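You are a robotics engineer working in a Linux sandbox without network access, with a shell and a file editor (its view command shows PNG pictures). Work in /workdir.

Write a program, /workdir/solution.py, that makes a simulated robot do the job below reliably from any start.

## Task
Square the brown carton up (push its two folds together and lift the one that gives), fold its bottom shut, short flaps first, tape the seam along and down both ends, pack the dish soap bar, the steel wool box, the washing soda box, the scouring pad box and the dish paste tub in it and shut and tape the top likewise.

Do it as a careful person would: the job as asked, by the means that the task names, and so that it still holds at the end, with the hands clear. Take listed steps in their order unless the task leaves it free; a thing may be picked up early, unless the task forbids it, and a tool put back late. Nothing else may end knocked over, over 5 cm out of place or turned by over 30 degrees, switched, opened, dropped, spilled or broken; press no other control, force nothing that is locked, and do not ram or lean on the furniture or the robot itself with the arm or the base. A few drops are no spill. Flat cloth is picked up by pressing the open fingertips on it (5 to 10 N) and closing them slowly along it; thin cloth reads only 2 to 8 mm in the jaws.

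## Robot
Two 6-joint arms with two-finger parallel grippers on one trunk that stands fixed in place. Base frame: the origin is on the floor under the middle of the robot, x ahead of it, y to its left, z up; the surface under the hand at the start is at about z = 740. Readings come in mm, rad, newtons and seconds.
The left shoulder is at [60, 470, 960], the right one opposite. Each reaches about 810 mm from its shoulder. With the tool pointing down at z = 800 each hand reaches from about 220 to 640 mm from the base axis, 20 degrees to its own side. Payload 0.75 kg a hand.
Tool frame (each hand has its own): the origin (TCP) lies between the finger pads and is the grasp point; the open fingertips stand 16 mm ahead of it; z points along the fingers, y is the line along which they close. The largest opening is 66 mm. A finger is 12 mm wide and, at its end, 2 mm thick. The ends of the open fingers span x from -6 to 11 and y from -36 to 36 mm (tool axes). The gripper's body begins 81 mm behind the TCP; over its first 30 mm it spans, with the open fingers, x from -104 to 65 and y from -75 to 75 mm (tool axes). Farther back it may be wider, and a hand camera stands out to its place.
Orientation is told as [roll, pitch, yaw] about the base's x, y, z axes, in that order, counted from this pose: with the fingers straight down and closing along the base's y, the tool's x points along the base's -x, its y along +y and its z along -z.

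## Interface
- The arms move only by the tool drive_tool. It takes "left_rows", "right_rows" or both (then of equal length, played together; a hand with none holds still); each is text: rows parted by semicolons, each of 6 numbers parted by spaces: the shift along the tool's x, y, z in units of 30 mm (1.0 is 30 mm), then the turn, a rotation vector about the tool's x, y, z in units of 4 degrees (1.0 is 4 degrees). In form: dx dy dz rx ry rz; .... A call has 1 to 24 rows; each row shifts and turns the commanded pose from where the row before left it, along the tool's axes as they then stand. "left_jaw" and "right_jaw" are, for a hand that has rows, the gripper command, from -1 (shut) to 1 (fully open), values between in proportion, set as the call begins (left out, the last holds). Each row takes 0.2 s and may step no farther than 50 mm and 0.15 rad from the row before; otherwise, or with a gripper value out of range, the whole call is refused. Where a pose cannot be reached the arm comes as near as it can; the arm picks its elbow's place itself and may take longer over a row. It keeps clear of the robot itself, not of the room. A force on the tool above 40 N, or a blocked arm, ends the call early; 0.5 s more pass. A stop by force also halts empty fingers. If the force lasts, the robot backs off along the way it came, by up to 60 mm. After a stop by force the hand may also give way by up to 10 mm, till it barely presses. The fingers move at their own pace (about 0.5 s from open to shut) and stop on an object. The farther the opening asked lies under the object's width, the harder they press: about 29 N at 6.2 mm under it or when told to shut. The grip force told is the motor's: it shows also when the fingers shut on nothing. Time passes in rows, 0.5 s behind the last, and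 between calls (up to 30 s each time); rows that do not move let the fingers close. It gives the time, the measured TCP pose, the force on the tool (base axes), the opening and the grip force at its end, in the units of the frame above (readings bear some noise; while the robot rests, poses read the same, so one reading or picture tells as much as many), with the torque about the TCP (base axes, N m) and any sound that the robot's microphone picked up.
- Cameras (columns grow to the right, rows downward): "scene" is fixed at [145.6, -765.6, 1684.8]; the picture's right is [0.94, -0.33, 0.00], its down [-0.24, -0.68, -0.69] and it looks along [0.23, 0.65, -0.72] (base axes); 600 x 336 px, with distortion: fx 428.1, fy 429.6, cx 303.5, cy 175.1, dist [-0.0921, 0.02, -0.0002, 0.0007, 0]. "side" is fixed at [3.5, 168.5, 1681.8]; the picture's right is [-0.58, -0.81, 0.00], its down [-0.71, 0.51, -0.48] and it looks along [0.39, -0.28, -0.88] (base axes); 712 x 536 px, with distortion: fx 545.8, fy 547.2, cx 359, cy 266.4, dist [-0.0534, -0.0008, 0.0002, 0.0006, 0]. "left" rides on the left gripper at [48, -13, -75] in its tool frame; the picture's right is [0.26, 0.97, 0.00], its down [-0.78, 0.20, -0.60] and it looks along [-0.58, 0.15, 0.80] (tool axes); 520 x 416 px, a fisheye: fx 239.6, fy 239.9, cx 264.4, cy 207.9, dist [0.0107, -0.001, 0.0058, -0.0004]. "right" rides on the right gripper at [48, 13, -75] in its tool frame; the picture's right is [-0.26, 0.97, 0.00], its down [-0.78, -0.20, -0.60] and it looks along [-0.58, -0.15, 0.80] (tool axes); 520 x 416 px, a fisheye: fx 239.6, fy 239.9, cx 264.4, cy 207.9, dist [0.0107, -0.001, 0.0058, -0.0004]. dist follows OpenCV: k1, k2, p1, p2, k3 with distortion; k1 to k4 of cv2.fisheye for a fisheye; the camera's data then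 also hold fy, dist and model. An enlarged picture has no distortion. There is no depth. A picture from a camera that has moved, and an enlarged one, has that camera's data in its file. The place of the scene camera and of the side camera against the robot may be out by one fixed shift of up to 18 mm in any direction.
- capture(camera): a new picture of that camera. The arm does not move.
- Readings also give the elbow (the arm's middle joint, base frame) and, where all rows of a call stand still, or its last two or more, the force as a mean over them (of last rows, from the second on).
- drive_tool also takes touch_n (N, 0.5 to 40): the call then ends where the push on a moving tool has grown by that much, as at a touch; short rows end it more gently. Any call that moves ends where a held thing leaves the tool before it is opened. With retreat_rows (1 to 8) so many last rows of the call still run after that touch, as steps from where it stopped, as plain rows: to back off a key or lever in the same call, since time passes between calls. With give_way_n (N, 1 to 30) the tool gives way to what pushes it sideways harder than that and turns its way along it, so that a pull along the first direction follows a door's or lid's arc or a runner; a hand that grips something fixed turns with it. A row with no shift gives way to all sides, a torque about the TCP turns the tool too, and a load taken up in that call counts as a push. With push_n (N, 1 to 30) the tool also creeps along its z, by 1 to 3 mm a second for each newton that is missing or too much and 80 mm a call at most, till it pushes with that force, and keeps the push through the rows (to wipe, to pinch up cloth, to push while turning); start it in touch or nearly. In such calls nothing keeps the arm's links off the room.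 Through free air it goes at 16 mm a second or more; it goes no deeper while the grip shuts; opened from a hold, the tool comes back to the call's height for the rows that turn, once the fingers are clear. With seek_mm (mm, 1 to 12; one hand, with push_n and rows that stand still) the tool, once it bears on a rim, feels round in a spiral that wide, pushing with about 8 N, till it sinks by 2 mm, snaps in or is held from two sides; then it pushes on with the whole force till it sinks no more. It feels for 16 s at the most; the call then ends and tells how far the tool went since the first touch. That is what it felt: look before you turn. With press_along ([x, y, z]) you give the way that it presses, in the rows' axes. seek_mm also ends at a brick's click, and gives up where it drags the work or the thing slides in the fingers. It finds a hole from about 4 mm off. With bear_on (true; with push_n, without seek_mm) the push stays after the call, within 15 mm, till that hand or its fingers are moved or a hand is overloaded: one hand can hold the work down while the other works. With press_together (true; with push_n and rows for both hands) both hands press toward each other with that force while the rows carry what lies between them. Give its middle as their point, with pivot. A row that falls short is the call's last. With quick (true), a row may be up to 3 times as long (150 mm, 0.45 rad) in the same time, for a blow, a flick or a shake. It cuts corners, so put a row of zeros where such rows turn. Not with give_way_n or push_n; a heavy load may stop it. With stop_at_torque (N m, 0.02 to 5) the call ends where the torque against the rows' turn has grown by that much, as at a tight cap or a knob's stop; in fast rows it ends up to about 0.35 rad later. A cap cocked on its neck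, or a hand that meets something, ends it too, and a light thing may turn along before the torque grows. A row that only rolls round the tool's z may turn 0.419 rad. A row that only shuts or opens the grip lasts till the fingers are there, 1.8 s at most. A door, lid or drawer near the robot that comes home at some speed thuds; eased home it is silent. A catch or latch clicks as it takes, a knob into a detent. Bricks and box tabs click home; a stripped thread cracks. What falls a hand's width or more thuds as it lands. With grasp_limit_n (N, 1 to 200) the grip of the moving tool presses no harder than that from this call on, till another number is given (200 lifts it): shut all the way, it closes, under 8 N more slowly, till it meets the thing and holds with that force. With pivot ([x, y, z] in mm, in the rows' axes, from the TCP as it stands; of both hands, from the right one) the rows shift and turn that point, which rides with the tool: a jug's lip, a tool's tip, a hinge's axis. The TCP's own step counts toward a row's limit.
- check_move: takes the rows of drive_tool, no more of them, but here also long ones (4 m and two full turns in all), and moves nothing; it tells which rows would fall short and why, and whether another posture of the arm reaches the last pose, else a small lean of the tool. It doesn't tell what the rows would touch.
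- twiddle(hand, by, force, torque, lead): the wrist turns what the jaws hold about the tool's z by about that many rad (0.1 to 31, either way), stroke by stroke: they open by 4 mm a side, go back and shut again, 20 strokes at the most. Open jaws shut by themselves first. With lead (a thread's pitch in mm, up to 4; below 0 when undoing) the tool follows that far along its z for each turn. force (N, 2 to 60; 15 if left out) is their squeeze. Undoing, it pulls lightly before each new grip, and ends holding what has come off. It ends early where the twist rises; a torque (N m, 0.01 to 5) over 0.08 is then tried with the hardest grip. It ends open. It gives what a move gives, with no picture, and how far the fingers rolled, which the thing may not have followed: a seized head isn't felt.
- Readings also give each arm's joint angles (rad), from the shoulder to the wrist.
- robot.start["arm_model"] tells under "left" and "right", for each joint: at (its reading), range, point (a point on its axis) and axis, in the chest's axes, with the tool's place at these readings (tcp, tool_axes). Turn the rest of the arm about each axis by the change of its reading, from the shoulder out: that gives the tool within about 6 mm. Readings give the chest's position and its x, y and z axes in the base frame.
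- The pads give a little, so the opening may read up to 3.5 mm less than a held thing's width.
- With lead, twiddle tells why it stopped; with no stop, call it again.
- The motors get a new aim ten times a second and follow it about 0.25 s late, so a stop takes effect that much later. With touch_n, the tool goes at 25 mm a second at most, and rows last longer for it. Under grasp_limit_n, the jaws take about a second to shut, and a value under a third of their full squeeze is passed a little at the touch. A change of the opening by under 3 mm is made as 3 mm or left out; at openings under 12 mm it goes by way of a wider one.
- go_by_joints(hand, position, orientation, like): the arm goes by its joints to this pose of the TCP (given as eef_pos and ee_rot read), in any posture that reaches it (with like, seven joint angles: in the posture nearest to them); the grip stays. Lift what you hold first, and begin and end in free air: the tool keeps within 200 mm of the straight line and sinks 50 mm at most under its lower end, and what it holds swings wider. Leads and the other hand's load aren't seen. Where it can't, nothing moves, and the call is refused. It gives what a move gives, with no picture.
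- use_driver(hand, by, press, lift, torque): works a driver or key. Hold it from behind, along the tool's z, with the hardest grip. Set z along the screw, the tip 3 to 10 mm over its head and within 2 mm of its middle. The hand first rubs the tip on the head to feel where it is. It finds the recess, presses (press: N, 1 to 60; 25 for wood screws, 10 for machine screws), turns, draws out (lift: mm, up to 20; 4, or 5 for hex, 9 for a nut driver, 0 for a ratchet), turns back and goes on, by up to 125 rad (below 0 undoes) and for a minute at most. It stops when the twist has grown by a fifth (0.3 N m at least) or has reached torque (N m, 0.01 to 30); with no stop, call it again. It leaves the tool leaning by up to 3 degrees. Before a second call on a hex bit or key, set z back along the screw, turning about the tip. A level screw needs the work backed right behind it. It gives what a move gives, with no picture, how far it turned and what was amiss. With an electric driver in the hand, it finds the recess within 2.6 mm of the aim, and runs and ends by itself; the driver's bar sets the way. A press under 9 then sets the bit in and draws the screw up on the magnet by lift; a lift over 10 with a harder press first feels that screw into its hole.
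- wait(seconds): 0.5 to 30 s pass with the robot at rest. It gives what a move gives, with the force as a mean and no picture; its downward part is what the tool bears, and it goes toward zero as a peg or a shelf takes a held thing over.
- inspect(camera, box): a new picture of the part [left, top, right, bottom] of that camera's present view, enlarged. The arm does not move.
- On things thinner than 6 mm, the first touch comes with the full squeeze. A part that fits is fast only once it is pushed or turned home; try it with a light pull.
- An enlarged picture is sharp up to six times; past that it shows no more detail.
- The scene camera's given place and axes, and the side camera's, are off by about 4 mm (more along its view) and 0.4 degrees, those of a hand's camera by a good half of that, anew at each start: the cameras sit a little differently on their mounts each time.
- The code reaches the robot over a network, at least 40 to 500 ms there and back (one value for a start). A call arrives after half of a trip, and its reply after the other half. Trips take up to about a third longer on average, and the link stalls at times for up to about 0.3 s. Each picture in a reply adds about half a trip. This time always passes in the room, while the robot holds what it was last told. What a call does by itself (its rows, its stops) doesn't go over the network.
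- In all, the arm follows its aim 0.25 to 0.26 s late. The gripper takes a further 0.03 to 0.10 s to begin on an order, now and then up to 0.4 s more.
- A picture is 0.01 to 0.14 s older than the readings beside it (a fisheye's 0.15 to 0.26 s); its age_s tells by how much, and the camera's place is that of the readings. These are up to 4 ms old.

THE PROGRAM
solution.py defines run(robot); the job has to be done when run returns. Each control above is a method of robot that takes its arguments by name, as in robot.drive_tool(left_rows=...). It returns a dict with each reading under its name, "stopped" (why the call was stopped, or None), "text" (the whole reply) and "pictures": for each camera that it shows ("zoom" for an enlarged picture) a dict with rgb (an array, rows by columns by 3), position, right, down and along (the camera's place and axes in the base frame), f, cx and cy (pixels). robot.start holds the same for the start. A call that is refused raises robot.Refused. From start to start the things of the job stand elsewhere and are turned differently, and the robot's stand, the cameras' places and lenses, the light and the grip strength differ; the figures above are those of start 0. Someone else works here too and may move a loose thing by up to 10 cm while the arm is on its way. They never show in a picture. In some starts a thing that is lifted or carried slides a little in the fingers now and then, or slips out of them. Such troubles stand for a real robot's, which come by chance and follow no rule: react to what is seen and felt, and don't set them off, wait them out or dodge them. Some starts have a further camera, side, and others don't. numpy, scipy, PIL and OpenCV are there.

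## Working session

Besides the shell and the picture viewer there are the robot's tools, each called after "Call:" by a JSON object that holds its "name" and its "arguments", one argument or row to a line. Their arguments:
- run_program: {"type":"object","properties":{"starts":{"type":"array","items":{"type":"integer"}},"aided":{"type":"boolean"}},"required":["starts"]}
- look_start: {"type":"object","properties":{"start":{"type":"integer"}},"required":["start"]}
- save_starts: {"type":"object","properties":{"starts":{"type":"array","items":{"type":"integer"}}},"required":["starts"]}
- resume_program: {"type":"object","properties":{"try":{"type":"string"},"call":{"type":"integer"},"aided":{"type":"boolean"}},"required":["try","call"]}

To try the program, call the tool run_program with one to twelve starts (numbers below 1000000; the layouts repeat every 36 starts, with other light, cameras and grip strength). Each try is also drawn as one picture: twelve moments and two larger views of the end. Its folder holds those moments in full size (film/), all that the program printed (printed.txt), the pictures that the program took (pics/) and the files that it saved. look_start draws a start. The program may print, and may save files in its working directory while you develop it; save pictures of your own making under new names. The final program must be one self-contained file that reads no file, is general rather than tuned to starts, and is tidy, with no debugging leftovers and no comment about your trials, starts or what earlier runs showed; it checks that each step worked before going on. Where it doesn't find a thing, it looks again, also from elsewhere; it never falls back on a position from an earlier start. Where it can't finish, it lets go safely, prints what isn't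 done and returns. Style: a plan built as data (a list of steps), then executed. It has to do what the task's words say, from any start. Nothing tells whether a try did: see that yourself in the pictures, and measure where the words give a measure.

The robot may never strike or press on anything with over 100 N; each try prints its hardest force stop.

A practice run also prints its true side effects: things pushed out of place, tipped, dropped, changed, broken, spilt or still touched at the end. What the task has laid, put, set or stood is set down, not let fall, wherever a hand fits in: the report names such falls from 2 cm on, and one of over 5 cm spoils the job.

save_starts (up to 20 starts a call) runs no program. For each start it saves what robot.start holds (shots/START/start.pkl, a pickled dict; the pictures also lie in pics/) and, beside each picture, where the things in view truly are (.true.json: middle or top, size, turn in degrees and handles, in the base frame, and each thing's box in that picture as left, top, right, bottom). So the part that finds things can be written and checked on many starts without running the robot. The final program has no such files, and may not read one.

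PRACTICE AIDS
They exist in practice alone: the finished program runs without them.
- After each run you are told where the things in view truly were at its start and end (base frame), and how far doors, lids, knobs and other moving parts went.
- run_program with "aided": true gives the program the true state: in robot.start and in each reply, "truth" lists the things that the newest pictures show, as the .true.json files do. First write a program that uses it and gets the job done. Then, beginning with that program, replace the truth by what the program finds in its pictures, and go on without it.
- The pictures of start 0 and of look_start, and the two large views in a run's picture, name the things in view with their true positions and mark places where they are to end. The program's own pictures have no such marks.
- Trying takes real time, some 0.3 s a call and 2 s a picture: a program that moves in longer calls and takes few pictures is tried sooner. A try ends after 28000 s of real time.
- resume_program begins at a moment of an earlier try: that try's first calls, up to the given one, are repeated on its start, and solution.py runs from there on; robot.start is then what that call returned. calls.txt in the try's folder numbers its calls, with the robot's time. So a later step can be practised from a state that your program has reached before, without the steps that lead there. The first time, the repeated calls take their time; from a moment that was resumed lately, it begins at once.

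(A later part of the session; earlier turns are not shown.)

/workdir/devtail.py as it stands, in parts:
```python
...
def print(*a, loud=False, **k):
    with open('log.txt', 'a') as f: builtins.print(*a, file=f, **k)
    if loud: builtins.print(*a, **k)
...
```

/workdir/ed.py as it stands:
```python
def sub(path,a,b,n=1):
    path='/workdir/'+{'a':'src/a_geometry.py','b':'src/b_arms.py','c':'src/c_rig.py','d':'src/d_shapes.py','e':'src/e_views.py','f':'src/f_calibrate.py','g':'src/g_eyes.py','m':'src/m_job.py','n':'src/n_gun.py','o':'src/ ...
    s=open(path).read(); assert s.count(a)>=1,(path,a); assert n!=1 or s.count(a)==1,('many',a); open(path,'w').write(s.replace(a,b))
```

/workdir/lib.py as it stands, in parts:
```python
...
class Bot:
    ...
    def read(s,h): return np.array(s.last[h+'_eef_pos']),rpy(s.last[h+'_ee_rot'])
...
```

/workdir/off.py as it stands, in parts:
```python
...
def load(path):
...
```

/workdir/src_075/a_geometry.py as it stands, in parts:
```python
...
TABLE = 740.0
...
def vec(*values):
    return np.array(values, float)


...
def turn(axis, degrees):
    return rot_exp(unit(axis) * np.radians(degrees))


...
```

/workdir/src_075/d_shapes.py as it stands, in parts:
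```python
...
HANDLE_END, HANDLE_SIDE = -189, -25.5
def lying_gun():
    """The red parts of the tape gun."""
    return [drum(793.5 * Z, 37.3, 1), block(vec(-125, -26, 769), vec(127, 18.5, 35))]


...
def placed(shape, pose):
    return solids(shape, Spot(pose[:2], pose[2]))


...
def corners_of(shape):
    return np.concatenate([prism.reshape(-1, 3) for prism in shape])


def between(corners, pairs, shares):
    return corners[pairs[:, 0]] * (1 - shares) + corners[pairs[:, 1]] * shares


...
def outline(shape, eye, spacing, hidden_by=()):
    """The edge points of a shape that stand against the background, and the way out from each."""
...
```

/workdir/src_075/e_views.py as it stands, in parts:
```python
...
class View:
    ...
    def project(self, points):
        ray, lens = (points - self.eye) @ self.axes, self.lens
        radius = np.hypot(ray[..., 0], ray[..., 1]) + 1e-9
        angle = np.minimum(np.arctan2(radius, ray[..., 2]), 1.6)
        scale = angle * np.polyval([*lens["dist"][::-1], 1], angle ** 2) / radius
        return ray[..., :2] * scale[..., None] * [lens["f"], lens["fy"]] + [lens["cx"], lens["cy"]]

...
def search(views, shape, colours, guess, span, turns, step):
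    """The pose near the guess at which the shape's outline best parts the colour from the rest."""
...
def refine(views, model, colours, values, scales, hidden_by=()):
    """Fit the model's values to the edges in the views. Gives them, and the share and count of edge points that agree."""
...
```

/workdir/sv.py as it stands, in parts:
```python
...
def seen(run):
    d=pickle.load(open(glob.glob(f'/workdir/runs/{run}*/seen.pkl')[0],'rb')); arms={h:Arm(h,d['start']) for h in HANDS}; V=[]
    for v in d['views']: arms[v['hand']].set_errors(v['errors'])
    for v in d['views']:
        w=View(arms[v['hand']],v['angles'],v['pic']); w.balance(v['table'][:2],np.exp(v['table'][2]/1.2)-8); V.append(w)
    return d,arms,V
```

```bash
cd /workdir && cat > tr.py <<'E'
import pickle,sys,numpy as np
r,lo,hi=sys.argv[1],int(sys.argv[2]),int(sys.argv[3]); keys=sys.argv[4:]
d=pickle.load(open(f'runs/{r}/seen.pkl','rb')); last=None
for n,T in d['truth']:
    if lo<=n<=hi:
        T={t['name']:t for t in T}; o=[]
        for k in keys:
            for nm,t in T.items():
                if nm.endswith(k): o.append(f"{k}{[int(x) for x in t['centre']]}"+(f" a{t['now']:.0f}" if 'now' in t else f" y{t.get('yaw')} t{t.get('tilt')}"))
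        if o!=last: print(n,' | '.join(o))
        last=o
E
python3 tr.py 076_start1127 362 378 'brown carton' 'pad box' 'back top flap' 'front top flap'; python3 tr.py 076_start1127 0 5 gun;  python3 tr.py 076_start1127 590 620 gun; echo; python3 tr.py 076_start1241 196 209 'brown carton' 'back bottom flap' 'front bottom flap'; sed -n 196,209p runs/076_start1241/calls.txt | tr '\n' ';'; sed -n 368,376p runs/076_start1127/calls.txt | tr '\n' ';'
```

```text
362 brown carton[346, 76, 792] y0.0 t90 | pad box[627, -354, 759] y152.0 t0 | back top flap[352, -67, 879] a1 | front top flap[346, 76, 879] a0
366 brown carton[346, 76, 792] y0.0 t90 | pad box[626, -355, 759] y151.0 t0 | back top flap[352, -67, 879] a1 | front top flap[346, 76, 879] a0
368 brown carton[346, 76, 792] y0.0 t90 | pad box[595, -367, 851] y151.0 t29 | back top flap[352, -67, 879] a1 | front top flap[346, 76, 879] a0
370 brown carton[346, 76, 792] y0.0 t90 | pad box[361, -145, 936] y-90.0 t26 | back top flap[352, -67, 879] a1 | front top flap[346, 76, 879] a0
371 brown carton[336, 124, 801] y7.0 t93 | pad box[382, -7, 934] y-100.0 t32 | back top flap[360, -24, 878] a-2 | front top flap[337, 119, 887] a0
372 brown carton[386, 89, 792] y-15.0 t90 | pad box[388, 6, 891] y-108.0 t45 | back top flap[356, -53, 879] a-1 | front top flap[386, 89, 879] a0
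373 brown carton[386, 89, 792] y-15.0 t90 | pad box[388, 9, 892] y-107.0 t45 | back top flap[356, -53, 879] a-1 | front top flap[386, 89, 879] a0
374 brown carton[388, 86, 792] y-16.0 t90 | pad box[398, 15, 792] y-104.0 t40 | front top flap[388, 86, 879] a0
375 brown carton[388, 86, 792] y-16.0 t90 | pad box[398, 15, 791] y-104.0 t40 | front top flap[388, 86, 879] a0
376 brown carton[388, 86, 792] y-16.0 t90 | pad box[408, -6, 766] y-97.0 t0 | front top flap[388, 86, 879] a0
378 brown carton[389, 82, 792] y-17.0 t90 | pad box[406, -10, 766] y-98.0 t0 | back top flap[353, -58, 879] a-1 | front top flap[389, 82, 879] a0
1 
590 

196 brown carton[292, -33, 861] y-43.0 t90 | back bottom flap[370, 41, 914] a87 | front bottom flap[316, -7, 912] a90
197 brown carton[292, -34, 862] y-43.0 t90 | back bottom flap[370, 41, 913] a88 | front bottom flap[316, -8, 912] a90
199 brown carton[294, -30, 861] y-42.0 t90 | back bottom flap[371, 45, 913] a89 | front bottom flap[318, -4, 912] a90
200 brown carton[264, 8, 961] y-42.0 t125 | back bottom flap[360, 105, 952] a51 | front bottom flap[313, 50, 1008] a44
201 brown carton[348, 348, 981] y-93.0 t82 | back bottom flap[452, 327, 1069] a51 | front bottom flap[357, 338, 1062] a36
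202 brown carton[346, 348, 981] y-94.0 t83 | back bottom flap[451, 325, 1066] a51 | front bottom flap[357, 339, 1062] a36
203 brown carton[346, 348, 980] y-94.0 t84 | back bottom flap[451, 325, 1065] a51 | front bottom flap[357, 339, 1061] a36
205 brown carton[345, 348, 980] y-94.0 t84 | back bottom flap[451, 325, 1065] a51 | front bottom flap[357, 339, 1061] a36
206 brown carton[345, 348, 980] y-94.0 t84 | back bottom flap[451, 326, 1065] a51 | front bottom flap[356, 339, 1061] a36
196 371.2 s drive_tool;197 372.3 s drive_tool;198 372.4 s inspect;199 374.1 s drive_tool;200 376.5 s drive_tool;201 379.5 s drive_tool;202 382.5 s drive_tool;203 384.9 s drive_tool;204 387.2 s drive_tool;205 388.4 s drive_tool;206 390.7 s drive_tool;207 392.9 s drive_tool;208 393.0 s capture;209 393.1 s capture;368 837.8 s drive_tool;369 838.3 s capture;370 844.5 s drive_tool;371 848.0 s drive_tool;372 850.0 s drive_tool;373 851.5 s drive_tool;374 855.5 s drive_tool;375 856.0 s inspect;376 858.0 s drive_tool;
```

```bash
cd /workdir && cat sv.py
python3 - <<'E'
import pickle,glob
for r in sorted(glob.glob('/workdir/runs/076*'))+sorted(glob.glob('/workdir/runs/073*')):
    d=pickle.load(open(r+'/seen.pkl','rb')); best={}
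    for n,T in d['truth']:
        for t in T:
            if t['name'].startswith(('dish','steel','wash','scour')) and t['centre'][2]>900 and t['centre'][1]<-100 and 300<t['centre'][0]<420: best[t['name'].split()[1]]=(int(t['centre'][2]),t.get('tilt'))
    print(r[-9:],best)
E
grep -h "survey\|fit: \[[-0-9., ]*\] " runs/076_start1127/log.txt | awk -F'[][]' '{n=split($2,a,","); if(n==3 && a[1]>550) print $0}' | cut -c1-200 | tail -3; grep survey runs/076_start1127/log.txt | cut -c1-200
```

```text
# offline access to a run's seen.pkl
exec(open('/workdir/off.py').read())
def seen(run):
    d=pickle.load(open(glob.glob(f'/workdir/runs/{run}*/seen.pkl')[0],'rb')); arms={h:Arm(h,d['start']) for h in HANDS}; V=[]
    for v in d['views']: arms[v['hand']].set_errors(v['errors'])
    for v in d['views']:
        w=View(arms[v['hand']],v['angles'],v['pic']); w.balance(v['table'][:2],np.exp(v['table'][2]/1.2)-8); V.append(w)
    return d,arms,V
start1011 {'soap': (958, 3), 'pad': (950, 3), 'soda': (950, 1), 'wool': (953, 7), 'paste': (950, 3)}
start1050 {'soap': (958, 4), 'pad': (949, 3), 'soda': (949, 2), 'wool': (955, 7), 'paste': (951, 3)}
start1087 {'pad': (951, 3), 'soda': (953, 1), 'wool': (959, 7), 'paste': (954, 3)}
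start1127 {'soap': (955, 0), 'pad': (936, 26), 'soda': (950, 1), 'wool': (956, 7), 'paste': (959, 3)}
start1164 {'soap': (954, 3), 'pad': (950, 2), 'soda': (949, 1), 'wool': (947, 7), 'paste': (950, 3)}
start1204 {'pad': (955, 2), 'soda': (958, 1), 'wool': (957, 8), 'paste': (957, 2)}
start1241 {}
start1283 {'pad': (951, 2), 'soda': (951, 1), 'wool': (956, 7), 'paste': (955, 2)}
start1321 {'pad': (951, 3), 'soda': (945, 2), 'wool': (952, 7), 'paste': (955, 2)}
start1358 {'pad': (952, 2), 'soda': (953, 1), 'wool': (956, 7), 'paste': (959, 2)}
start1395 {'soap': (961, 3), 'pad': (952, 3), 'soda': (950, 3), 'wool': (956, 7), 'paste': (948, 2)}
start1432 {'soap': (959, 2), 'pad': (959, 2), 'soda': (955, 3), 'wool': (954, 7), 'paste': (955, 2)}
_start514 {}
_start545 {'soap': (958, 3), 'pad': (953, 2), 'soda': (954, 1), 'wool': (952, 8), 'paste': (959, 2)}
_start769 {'soap': (951, 4), 'pad': (951, 3), 'soda': (953, 1), 'wool': (949, 7), 'paste': (953, 3)}
_start794 {'soap': (950, 2), 'pad': (948, 3), 'soda': (944, 2), 'wool': (948, 9), 'paste': (951, 3)}
_start810 {'soap': (958, 2), 'pad': (956, 3), 'soda': (951, 3), 'wool': (953, 8), 'paste': (952, 3)}
_start849 {}
_start861 {'soap': (957, 3), 'pad': (952, 4), 'soda': (953, 1), 'wool': (955, 10), 'paste': (955, 2)}
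_start878 {'pad': (954, 2), 'soda': (952, 1), 'wool': (955, 8), 'paste': (956, 2)}
_start904 {'soap': (957, 1), 'pad': (950, 3), 'soda': (953, 2), 'wool': (955, 8), 'paste': (950, 3)}
_start932 {'soap': (958, 2), 'pad': (951, 2), 'soda': (951, 1), 'wool': (951, 10), 'paste': (951, 3)}
_start955 {'pad': (949, 2), 'soda': (952, 1), 'wool': (956, 7), 'paste': (954, 3)}
_start972 {'pad': (953, 3), 'wool': (955, 7), 'paste': (955, 2)}
   eyes #218 fit: [647.65, -51.22, 61.95] 0.99 120
   eyes #281 fit: [650.38, -47.87, 61.75] 0.99 120
   eyes #543 fit: [650.61, -48.31, 61.59] 0.99 120
   eyes #37 survey: [477.41, 2.52, 98.02] [680.0, 10.0, 100.0] [[477.43, 1.82, 98.01], [698.32, 15.04, 92.77]] 0.96 275.0 220.0
```

```bash
cd /workdir && python3 - <<'E'
from ed import sub
sub('d','''def gun_bulk():''','''def upright_gun():
    """The red parts of the gun as a fall may leave it: on the rim of its roll, with the handle in the air."""
    return [(prism - 769 * Z) @ ON_RIM.T + (TABLE + 54) * Z for prism in lying_gun()]


def gun_bulk():''')
sub('d','''HANDLE_END, HANDLE_SIDE = -189, -25.5
''','''HANDLE_END, HANDLE_SIDE = -189, -25.5
ON_RIM = turn(Y, 26) @ turn(X, -90)
''')
E
cat > x.py <<'E'
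exec(open('/workdir/sv.py').read())
import time
ims=[]
for run,lo,hi in (('076_start1395',573,589),('076_start1050',746,762)):
    d,arms,V=seen(run); idx=sorted({i for t,n,vs,f in d['finds'] if lo<=n<=hi for i in vs}); vs=[V[i] for i in idx]
    print([v.arm.name for v in vs])
    for shape in (upright_gun(),lying_gun()):
        t=time.time(); pose,sc=search(vs,shape,'red',vec(600,-60,62),220,range(-60,61,12),12)
        pose,sc2=search(vs,shape,'red',pose,20,range(-8,9,4),5)
        val,share,count=refine(vs,lambda v:placed(shape,v),'red',pose,vec(20,20,10)); print(run,pose.round(),round(sc,2),val.round(1),round(share,2),count,round(time.time()-t,1))
        if shape[0][...,2].max()>800: best=val
    for v in vs[:6]:
        im=v.lens['rgb'][:,:,::-1].copy(); B=placed(upright_gun(),best); pr,sh,out=outline(B,v.eye,6)
        for p in v.project(between(corners_of(B),pr,sh)): cv2.circle(im,tuple(int(x) for x in p),1,(255,255,0),-1)
        ims.append(im)
cv2.imwrite('v/a.png',cv2.resize(np.vstack([np.hstack(ims[i:i+4]) for i in range(0,len(ims)//4*4,4)]),None,fx=.75,fy=.75))
E
python3 x.py; grep -n "def on_edge" -A5 src/a_geometry.py; grep -n "def pointing" -A4 src/a_geometry.py;  grep -n "def turn" -A2 src/a_geometry.py; sed -n 103,125p src/a_geometry.py
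```

```text
['left', 'right', 'left', 'right', 'left', 'right', 'right', 'right', 'right', 'right']
076_start1395 [ 505. -175.   42.] 0.51 [ 503.8 -172.    44.3] 0.7 497 2.0
076_start1395 [502. -72.  74.] 0.33 [504.7 -73.7  72.8] 0.12 104 2.2
['left', 'right', 'left', 'right', 'left', 'right', 'right', 'right', 'right', 'right']
076_start1050 [531.  -9.  50.] 0.83 [529.2  -7.   51.9] 0.65 618 2.3
076_start1050 [646.  90.  30.] 0.3 [644.9  81.4  29.8] 0.1 110 2.3
98:def on_edge(azimuth, dip, side=1):
99-    """The same hand rolled a quarter turn, so that the flat of a fingertip is what touches."""
100-    return pointing(azimuth, dip) @ about_z(side * np.pi / 2)
101-
102-
103-class Spot:
93:def pointing(azimuth, dip):
94-    """An upright hand whose fingers point toward the azimuth, dipped below the level."""
95-    return tool_frame(heading(azimuth) * cos(dip) - Z * sin(dip), heading(azimuth + 90))
96-
97-
72:def turn(axis, degrees):
73-    return rot_exp(unit(axis) * np.radians(degrees))
74-
class Spot:
    """A place on the table with a heading; s runs along the heading and t to its left."""

    def __init__(self, centre, yaw):
        self.centre, self.yaw = at_height(centre, 0), yaw
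        self.along, self.across = heading(yaw), heading(yaw + 90)

    def at(self, s, t, z):
        return self.centre + s * self.along + t * self.across + z * Z

    def place(self, points):
        return self.centre + points @ np.array([self.along, self.across, Z])

    def local(self, point):
        return (point - self.centre) @ np.c_[self.along, self.across, Z]

    def toward(self, other, share):
        return Spot(self.centre + share * (other.centre - self.centre), self.yaw + share * wrap(other.yaw - self.yaw))

    def near(self, other, mm, degrees):
        return np.linalg.norm(self.centre - other.centre) < mm and abs(wrap(self.yaw - other.yaw)) < degrees
```

```bash
cd /workdir && wc -l src/* && cat src/z_plan.py
```

```text
  125 src/a_geometry.py
   98 src/b_arms.py
  201 src/c_rig.py
  168 src/d_shapes.py
  165 src/e_views.py
   82 src/f_calibrate.py
  179 src/g_eyes.py
  417 src/m_job.py
  339 src/n_gun.py
  210 src/o_pack.py
   94 src/z_plan.py
 2078 total


# ---------------------------------------------------------------- the plan

TRIES = 3


class Step:
    """A step of the plan. If it fails, work is taken up again so many steps back; without a needed one the job ends."""

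    def __init__(self, label, action, *arguments, back=0, needed=True):
        self.label, self.action, self.arguments, self.back, self.needed = label, action, arguments, back, needed


def taping(face):
    return [
        Step(f"lay the tape gun ready for the {face}", make_gun_ready),
        Step(f"fold the long {face} flaps", fold_long_flaps),
        Step(f"take the tape gun for the {face}", take_gun, back=2),
        Step(f"tape the {face}", tape_seam, back=3),
        Step(f"lay the tape gun down after the {face}", lay_gun_down),
        Step(f"see the {face} taped without gaps", check_tape, back=5, needed=False),
    ]


PLAN = [
    Step("find the carton and the tape gun", survey),
    Step("draw the tape gun nearer", draw_gun_nearer),
    Step("clear the work area", clear_work_area),
    Step("square the carton up", square_up),
    Step("stand it bottom up", stand_bottom_up, back=1),
    Step("fold the short bottom flaps", fold_short_flaps),
    *taping("bottom"),
    Step("turn the carton over", turn_over),
    Step("place it for packing", place_for_packing),
    Step("pack the dish soap bar at the left end", pack, SOAP, 50, 42, 783, 60, back=1),
    Step("pack the scouring pad box at the right end", pack, PADS, -50, 42, 786, 60, back=2),
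    Step("pack the washing soda box between them", pack, SODA, 0, 48, 780, 59, back=3),
    Step("pack the steel wool box on the scouring pads", pack, WOOL, -54, 44, 825, 65, back=4),
    Step("pack the dish paste tub on the washing soda", pack, TUB, -2, 29, 807, 72, back=5),
    Step("place the carton for closing", place_for_closing),
    Step("fold the short top flaps", fold_short_flaps_on_goods, back=1),
    *taping("top"),
    Step("put the tape gun back", put_gun_back),
]


def let_go(job):
    """Put down what is carried, draw the hands back from the work and park them."""
    rig = job.rig
    for hand in HANDS:
        for _ in range(TRIES):
            with suppress(Trouble, rig.robot.Refused):
                if hand == "right" and job.put_down:
                    job.put_down()
        with suppress(Trouble, rig.robot.Refused):
            p, R = rig.pose(hand)
            clear = (job.hinge or TABLE + 40) + 120
            if p[2] < clear:
                rig.go(hand, (p, R, NO_PUSH), jaw=rig.opening(hand) + 24, hold=2)
                rig.go(hand, (p - 40 * R[:, 2] + 10 * Z, R, NO_PUSH), (at_height(p - 70 * R[:, 2], clear), R, NO_PUSH), step=15)
        with suppress(Trouble, rig.robot.Refused):
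            rig.park(hand)
    job.held = job.put_down = None


def carry_out(job, plan):
    """Work through the plan, looking again and going back after a setback. Gives the steps that are not done."""
    index, setbacks, undone, shaken = 0, [], [], False
    while index < len(plan):
        step = plan[index]
        try:
            if shaken:
                job.see_box_again()
            step.action(job, *step.arguments)
            index, shaken = index + 1, False
        except Exception as trouble:
            print(f"Could not {step.label}: {trouble}")
            let_go(job)
            setbacks.append(step)
            shaken = True
            if setbacks.count(step) < TRIES:
                index -= step.back
            elif step.needed:
                break
            else:
                undone.append(step)
                index += 1
    return undone + plan[index:]


def run(robot):
    undone = carry_out(Job(robot), PLAN)
    print("Not done: " + "; ".join(step.label for step in undone) if undone else "The carton is packed and taped.")
```

```bash
cd /workdir && cat src/n_gun.py
```

```text
# ---------------------------------------------------------------- the tape gun

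END_GRIP, MID_GRIP = -165, -113                        # places along the handle
READY_YAW = 62
HANGING_DIP = {ON_FLAPS: 36, ON_BOTTOM: 41}            # the steeper the fingers cross the handle, the firmer they hold it


def on_handle(gun, s, dip, lift=0):
    return way(gun.at(s, HANDLE_SIDE, 768 + lift), pointing(gun.yaw, dip))


def see_gun(job, guess, hand="right"):
    job.gun = job.eyes.gun(guess, hand, job.hinge + 110 if job.hinge else 860)


def drag(rig, hand, touch, slide, newtons):
    """Press a fingertip on a thing's top and slide the thing over the table."""
    arm = rig.arms[hand]
    for turned in (25, 15, 0):
        R = on_edge(bearing(touch - arm.shoulder) + turned, 46)
        if all(arm.reaches(way(place, R), 578) for place in (touch, touch + slide)):
            break
    back = 110 * Z - 60 * unit(at_height(R[:, 2], 0))
    rig.go(hand, way(touch + back, R), way(touch + 25 * Z, R), jaw=0)
    rig.settle(hand)
    rig.go(hand, way(touch + 3 * Z, R), way(touch - 2 * Z, R, -newtons * Z), step=6, hold=1)
    rig.go(hand, way(touch - 2 * Z + slide, R, newtons * (0.5 * unit(slide) - Z)), step=6, hold=1)
    rig.go(hand, way(touch + slide + 20 * Z, R), way(touch + slide + back, R), step=20)


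def handle_distance(job, gun):
    return np.hypot(*(gun.at(HANDLE_END, HANDLE_SIDE, 0) - job.rig.arms["right"].shoulder)[:2])


def nearer(gun):
    """The gun a little nearer to the right arm, without coming into the carton's room."""
    return Spot(gun.centre - 4 * (heading(READY_YAW) if gun.centre[0] > 600 else Y), gun.yaw)


def draw_gun_nearer(job):
    """Where the right hand cannot get round the handle, the left drags the gun by a fingertip over its weight."""
    shoulder, reach = at_height(job.rig.arms["left"].shoulder, 797), 731
    for _ in range(4):
        goal = job.gun
        while handle_distance(job, goal) > 700:
            goal = nearer(goal)
        start, end = (gun.at(-22, -11, 797) - shoulder for gun in (job.gun, goal))
        touch, beyond = capped(start, reach), np.linalg.norm(start) - reach
        if handle_distance(job, job.gun) < 728 or beyond > 45:
            return
        slide = -(beyond + 8) * unit(start) if beyond > 8 else capped(end, reach) - touch
        job.rig.park("right")
        drag(job.rig, "left", shoulder + touch, slide, 7)
        job.note("dragged", at=job.gun.at(-60, 0, 780))
        see_gun(job, Spot(job.gun.centre + slide, job.gun.yaw), "left")
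        job.rig.park("left")


def swing_handle(job, yaw):
    """Hook a finger round the end of the handle and swing the gun about its roll."""
    rig, gun, side = job.rig, job.gun, np.sign(job.gun.yaw - yaw)

    def hooked(angle, slack=0, lift=0):
        corner = Spot(gun.centre, angle).at(HANDLE_END, HANDLE_SIDE - 10 * side, 772 + lift)
        for ease in np.linspace(0, 1, 11):
            azimuth, dip = min(angle, 62) - 24 * ease, 48 - 16 * ease
            if side < 0:
                azimuth = min(angle, 70) - 20 * ease
            waypoint = way(corner + 12 * heading(azimuth if side > 0 else angle) + side * (31 - slack) * heading(azimuth + 90),
                           pointing(azimuth, dip))
            if rig.arms["right"].reaches(waypoint, 572 + 16 * ease):
                break
        return waypoint

    rig.go("right", shifted(hooked(gun.yaw, 10), vec(-60, -50, 95)), hooked(gun.yaw, 10, 35), jaw=66)
    rig.settle("right")
    rig.go("right", hooked(gun.yaw, 10), step=10)
    rig.go("right", *[hooked(angle) for angle in np.linspace(gun.yaw, yaw, 6)], step=8, hold=1)
    job.note("swung", at=gun.at(-60, 0, 780))
    rig.go("right", hooked(yaw, 15), shifted(hooked(yaw, 15), vec(-10, -10, 35)), shifted(hooked(yaw, 15), vec(-60, -50, 95)), step=20)
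    see_gun(job, Spot(gun.centre, yaw))


def take_handle(job, s, dip):
    rig, gun = job.rig, job.gun
    rig.go("right", shifted(on_handle(gun, s, dip), 130 * Z - 50 * gun.along), on_handle(gun, s, dip, 35), jaw=56)
    rig.settle("right")
    require(rig.reach_down("right", on_handle(gun, s, dip)), "the fingers do not get round the handle of the tape gun")
    rig.grip("right", 0, grasp_limit_n=200)
    job.note("gripped", at=gun.at(-60, 0, 780))
    require_handle(job)


def require_handle(job):
    require(15 < job.rig.opening("right") < 30, "the handle of the tape gun is not in the fingers")


def let_handle_go(job):
    p, R, _ = job.rig.aim("right")
    job.rig.go("right", (p, R, NO_PUSH), jaw=56, hold=2)
    job.held = job.put_down = None
    job.rig.go("right", (p + 45 * Z - 15 * R[:, 2], R, NO_PUSH), (p + 120 * Z - 60 * R[:, 2], R, NO_PUSH), step=20)


def handle_dip(job, gun, s):
    """The steepest dip at which the right hand reaches that place on the handle, if any."""
    return next((dip for dip in range(48, 35, -2) if job.rig.arms["right"].reaches(on_handle(gun, s, dip), 580)), None)


def slide_gun(job, goal):
    """Take the gun by the end of its handle and slide it over the table."""
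    start = job.gun
    take_handle(job, END_GRIP, handle_dip(job, start, END_GRIP))
    stages = [start.toward(goal, share) for share in np.linspace(0.25, 1, 4)]
    job.rig.go("right", *[on_handle(gun, END_GRIP, handle_dip(job, gun, END_GRIP) or 36, 2) for gun in stages],
               step=8, spin=3, hold=1)
    let_handle_go(job)
    see_gun(job, goal)


def can_lift(job, gun, stretch):
    return gun.yaw < READY_YAW + 10 and job.rig.arms["right"].stretch(*on_handle(gun, MID_GRIP, 47)[:2]) < stretch


def ready_place(job):
    gun = Spot(job.gun.centre, min(job.gun.yaw, READY_YAW))
    while not can_lift(job, gun, 526):
        gun = nearer(gun)
    return gun


def lay_gun_ready(job):
    """Bring the gun to lie so that the right hand can lift it by the middle of its handle."""
    for _ in range(6):
        if can_lift(job, job.gun, 542):
            return
        if job.gun.yaw < READY_YAW + 10 and handle_dip(job, job.gun, END_GRIP):
            slide_gun(job, ready_place(job))
        else:
            swing_handle(job, min(READY_YAW, job.gun.yaw - 8))
    raise Trouble("the tape gun does not come within reach")


def make_gun_ready(job):
    see_gun(job, job.gun)
    draw_gun_nearer(job)
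    lay_gun_ready(job)
    job.rig.park()


def hang(job):
    """The dip of the fingers at which the held gun hangs plumb."""
    return np.degrees(np.arctan2(job.held[1][2, 0], job.held[1][0, 0]))


def swing_plumb(job, grip, dip):
    """With the fingers at that dip, ease their hold on the handle till the gun has swung plumb, and see how it sits."""
    rig = job.rig
    rig.go("right", way(job.lane().at(215, -90, 1075), pointing(job.box.yaw - 90, dip), 5 * Z), step=10, spin=3, hold=3)
    rig.grip("right", 0, grasp_limit_n=14)
    hold_lid(job, 72)
    rig.grip("right", 0, grasp_limit_n=200)
    rig.arms["right"].trim = np.zeros(6)
    down = unit(rig.pose("right")[1].T @ -Z * [1, 0, 1])
    axes = np.c_[down, Y, np.cross(down, Y)]
    job.held, job.put_down = (TIP - 3 * Z - axes @ vec(grip[0], HANDLE_SIDE, grip[2]), axes), lambda: break_off_taping(job)
    require_handle(job)
    job.held = job.eyes.held_gun(*job.held)


def take_gun(job):
    """Lift the gun by its handle and let it hang between the fingers."""
    rig = job.rig
    see_gun(job, job.gun)
    lay_gun_ready(job)
    take_handle(job, MID_GRIP, 47)
    gun, wanted = job.gun, HANGING_DIP[job.hinge]
    grip = gun.local(rig.tip("right", TIP - 3 * Z))
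    lift = [way(gun.at(MID_GRIP - back, HANDLE_SIDE, z), pointing(gun.yaw, dip), carried * Z)
            for back, z, dip, carried in ((0, 768, 47, 0), (12, 790, 47, 3), (45, 880, 46, 3), (85, 1000, 42, 5), (105, 1050, 38, 5))]

    def lower_again():
        rig.go("right", *[stage for stage in lift[::-1] if stage[0][2] < rig.pose("right")[0][2] + 10], step=8, spin=3, hold=1)
        let_handle_go(job)

    job.put_down = lower_again
    rig.go("right", *lift[1:], step=10, spin=3, hold=1)
    require(rig.lag("right")[2] > -40, "the tape gun does not come up")
    swing_plumb(job, grip, wanted)
    if hang(job) > wanted + 8:
        swing_plumb(job, grip, max(2 * wanted + 3 - hang(job), 22))
    job.note("plumb %d" % hang(job), at=job.lane().at(215, -90, 975))
    require(lid_is_held(job), "the long flaps are not held down")


def roller(job):
    """Where on the lane, and how high above the lid's hinges, the roller is if the gun has not given in the fingers."""
    (p, R), (origin, axes) = job.rig.pose("right"), job.held
    return job.lane().local(p + R @ (origin + axes @ ROLLER)) - job.hinge * Z


def rolling(job, s, z, lean, forward=0, up=0, t=0):
    """A waypoint with the held gun's roller on the lane, the handle leaning forward and the roller pushing so."""
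    lane, (origin, axes) = job.lane(), job.held
    along = -Z * cos(lean) - lane.along * sin(lean)
    R = np.c_[along, np.cross(lane.across, along), lane.across] @ axes.T
    p, R, push = way(lane.at(s, t, job.hinge + z), R, forward * lane.along + (up + 1) * Z, origin + axes @ ROLLER)
    return p, R, push + wrench(R, origin + axes @ GUN_WEIGHT_AT, 5 * Z)


def tape_seam(job):
    """Roll the gun up the near end wall, along the seam and down the far end wall, and tear the tape off."""
    rig, aside = job.rig, np.zeros(3)

    def roll(*stages, step=5):
        """Keeps the roller to the seam, and tells how many rips of unrolling tape were heard."""
        rig.sounds = ""
        rig.go("right", *[shifted(rolling(job, *stage), aside) for stage in stages], step=step, spin=3, hold=2)
        aside[:] = capped(aside - 0.6 * roller(job)[1] * job.lane().across, 15)
        job.note("roll %d %d" % stages[-1][:2], at=job.lane().at(stages[-1][0], 0, job.hinge + 50), size=400)
        require_handle(job)
        return rig.sounds.count("rip")

    def hover(*stages):
        roll(*stages, step=9)
        aside[:] = 0
        rig.settle("right")

    def up_near_wall():
        """The handle is pried against the fingers to press the roller on the wall."""
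        rips = 0
        for pry, enough in ((28, 2), (38, 1), (48, 1)):
            hover((-136, -15, 12), (-133, -66, 6))
            pressed = [(pry - 116, z, lean - pry / 4, 6, 2, -pry / 6) for z, lean in ((-57, 11), (-45, 12), (-34, 15), (-10, 24))]
            rips += roll((-120, -63, 6), *pressed[:2], step=6) + roll(*pressed[2:])
            if rips >= enough:
                return

    def along_top(rips, *stages):
        """Press the roller on the lid and run it through the places, each with its lean."""
        level = np.clip(roller(job)[2] + 2, 3, 12)
        for more in (0, 2, 4):
            if more:
                roll(*[(s, 24, lean) for s, lean in stages[::-1]], step=8)
            pressed = [(s, level - 2 * more, lean, 2, -np.interp(lean, [25, 42], [10, 9]) - more) for s, lean in stages]
            if roll(*pressed, step=6) >= rips:
                return
        raise Trouble("no tape comes off the roll")

    def down_far_wall():
        """The gun lies nearly level and pushes the roller on the wall by its length."""
        hover((134, 10, 62), (136, -12, 82))
        roll((120, -12, 82), (106, -14, 82, -7), step=7)
        z = -14
        for _ in range(3):
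            if roller(job)[2] > -46:
                z -= min(roller(job)[2] + 54, 45)
                roll((106, z, 82, -7, -2))

    rig.go("right", rolling(job, 150, 35, 15, t=-70), rolling(job, -40, 35, 18, t=-60), rolling(job, -142, 25, 18), step=15, spin=3)
    up_near_wall()
    roll((-123, -4, 22), (-120, 24, 22), (-95, 26, 21), step=7)
    aside[:] = 0
    rig.settle("right")
    along_top(1, (-93, 21), (-45, 11))
    rig.go("left", on_lid(job, 55, -9, 18), on_lid(job, 45, 48, 18), on_lid(job, 45, 50, 2, 8), step=10, hold=1)
    along_top(2, (-45, 11), (-20, 12), (35, 26))
    along_top(1, (35, 26), (85, 40), (108, 46))
    job.flaps, job.taped = SHUT, True
    with suppress(Trouble):
        down_far_wall()
    roll((150, -50, 55), (215, -20, 20), step=8)
    rig.go("left", on_lid(job, 45, 50, 20), on_lid(job, 20, 110, 90), step=20)
    rig.park("left")


def break_off_taping(job):
    """Bring the gun clear of the carton from wherever the taping stopped, and lay it down."""
    s, t, z = roller(job)
    if s < 160:
        clear = (150, z, 55) if s > 100 else (1.2 * s, 35, np.interp(s, [0, 120], [15, 45]))
        job.rig.go("right", rolling(job, *clear, t=t), rolling(job, 200, 35, 18, t=-60), step=10, spin=3)
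    lay_gun_down(job)


def lay_gun_down(job):
    """Stand the gun on its roller and let it lean over till it lies where it was taken."""
    rig, gun = job.rig, job.gun
    if not job.held:
        return
    origin, axes = job.held
    length = np.linalg.norm((origin + axes @ ROLLER - TIP) * [1, 0, 1])
    plumb = hang(job)

    def lowering(ahead, height, dip, carried):
        return way(gun.at(MID_GRIP + ahead, HANDLE_SIDE, height), pointing(gun.yaw, dip), carried * Z)

    def propped(tilt):
        return TABLE + 10 + length * cos(tilt) + 25 * sin(tilt)

    def let_it_lie():
        rig.go("right", lowering(0, 850, 28, 3), lowering(0, 800, 42, 3), lowering(0, 768, 47, 1), step=7, spin=3, hold=2)
        let_handle_go(job)

    rig.go("right", lowering(-20, TABLE + length + 70, plumb, 5), lowering(35, TABLE + length + 45, plumb - 22, 5), step=12, spin=3)
    rig.go("right", lowering(45, propped(24), plumb - 20, 4), step=6, spin=3, hold=1)
    job.put_down = let_it_lie
    rig.go("right", lowering(0, propped(42), 10, 3), step=6, spin=3, hold=1)
    let_it_lie()
    see_gun(job, gun)


def check_tape(job):
    job.see_box(job.box, SHUT, (50, 89, 50, 89))
    views = job.eyes.from_aside(HANDS) + job.eyes.look("right", job.box.at(-60, 0, job.hinge), ((-45, 48, 280),), job.hinge + 60)
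    job.rig.park()
    require(not job.eyes.tape_gaps(views, job.box, job.hinge), "the tape has gaps")


def put_gun_back(job):
    """Slide the lying gun back to where it was found, and swing its handle back as far as the hand reaches."""
    home = job.gun_home
    yaw = next((yaw for yaw in home.yaw - np.arange(3, 16) if handle_distance(job, Spot(home.centre, yaw)) < 735), home.yaw - 16)
    see_gun(job, job.gun)
    for _ in range(5):
        gun, back = job.gun, Spot(home.centre, job.gun.yaw)
        if gun.near(Spot(home.centre, yaw), 26, 8):
            break
        if gun.near(back, 22, 90):
            swing_handle(job, yaw)
        elif gun.yaw < READY_YAW + 10 and handle_dip(job, gun, END_GRIP):
            slide_gun(job, next(goal for goal in (gun.toward(back, share) for share in np.linspace(1, 0, 21))
                                if handle_dip(job, goal, END_GRIP)))
        else:
            swing_handle(job, min(READY_YAW, gun.yaw - 8))
    job.rig.park()
    require(job.gun.near(home, 40, 25), "the tape gun is not back in its place")
```

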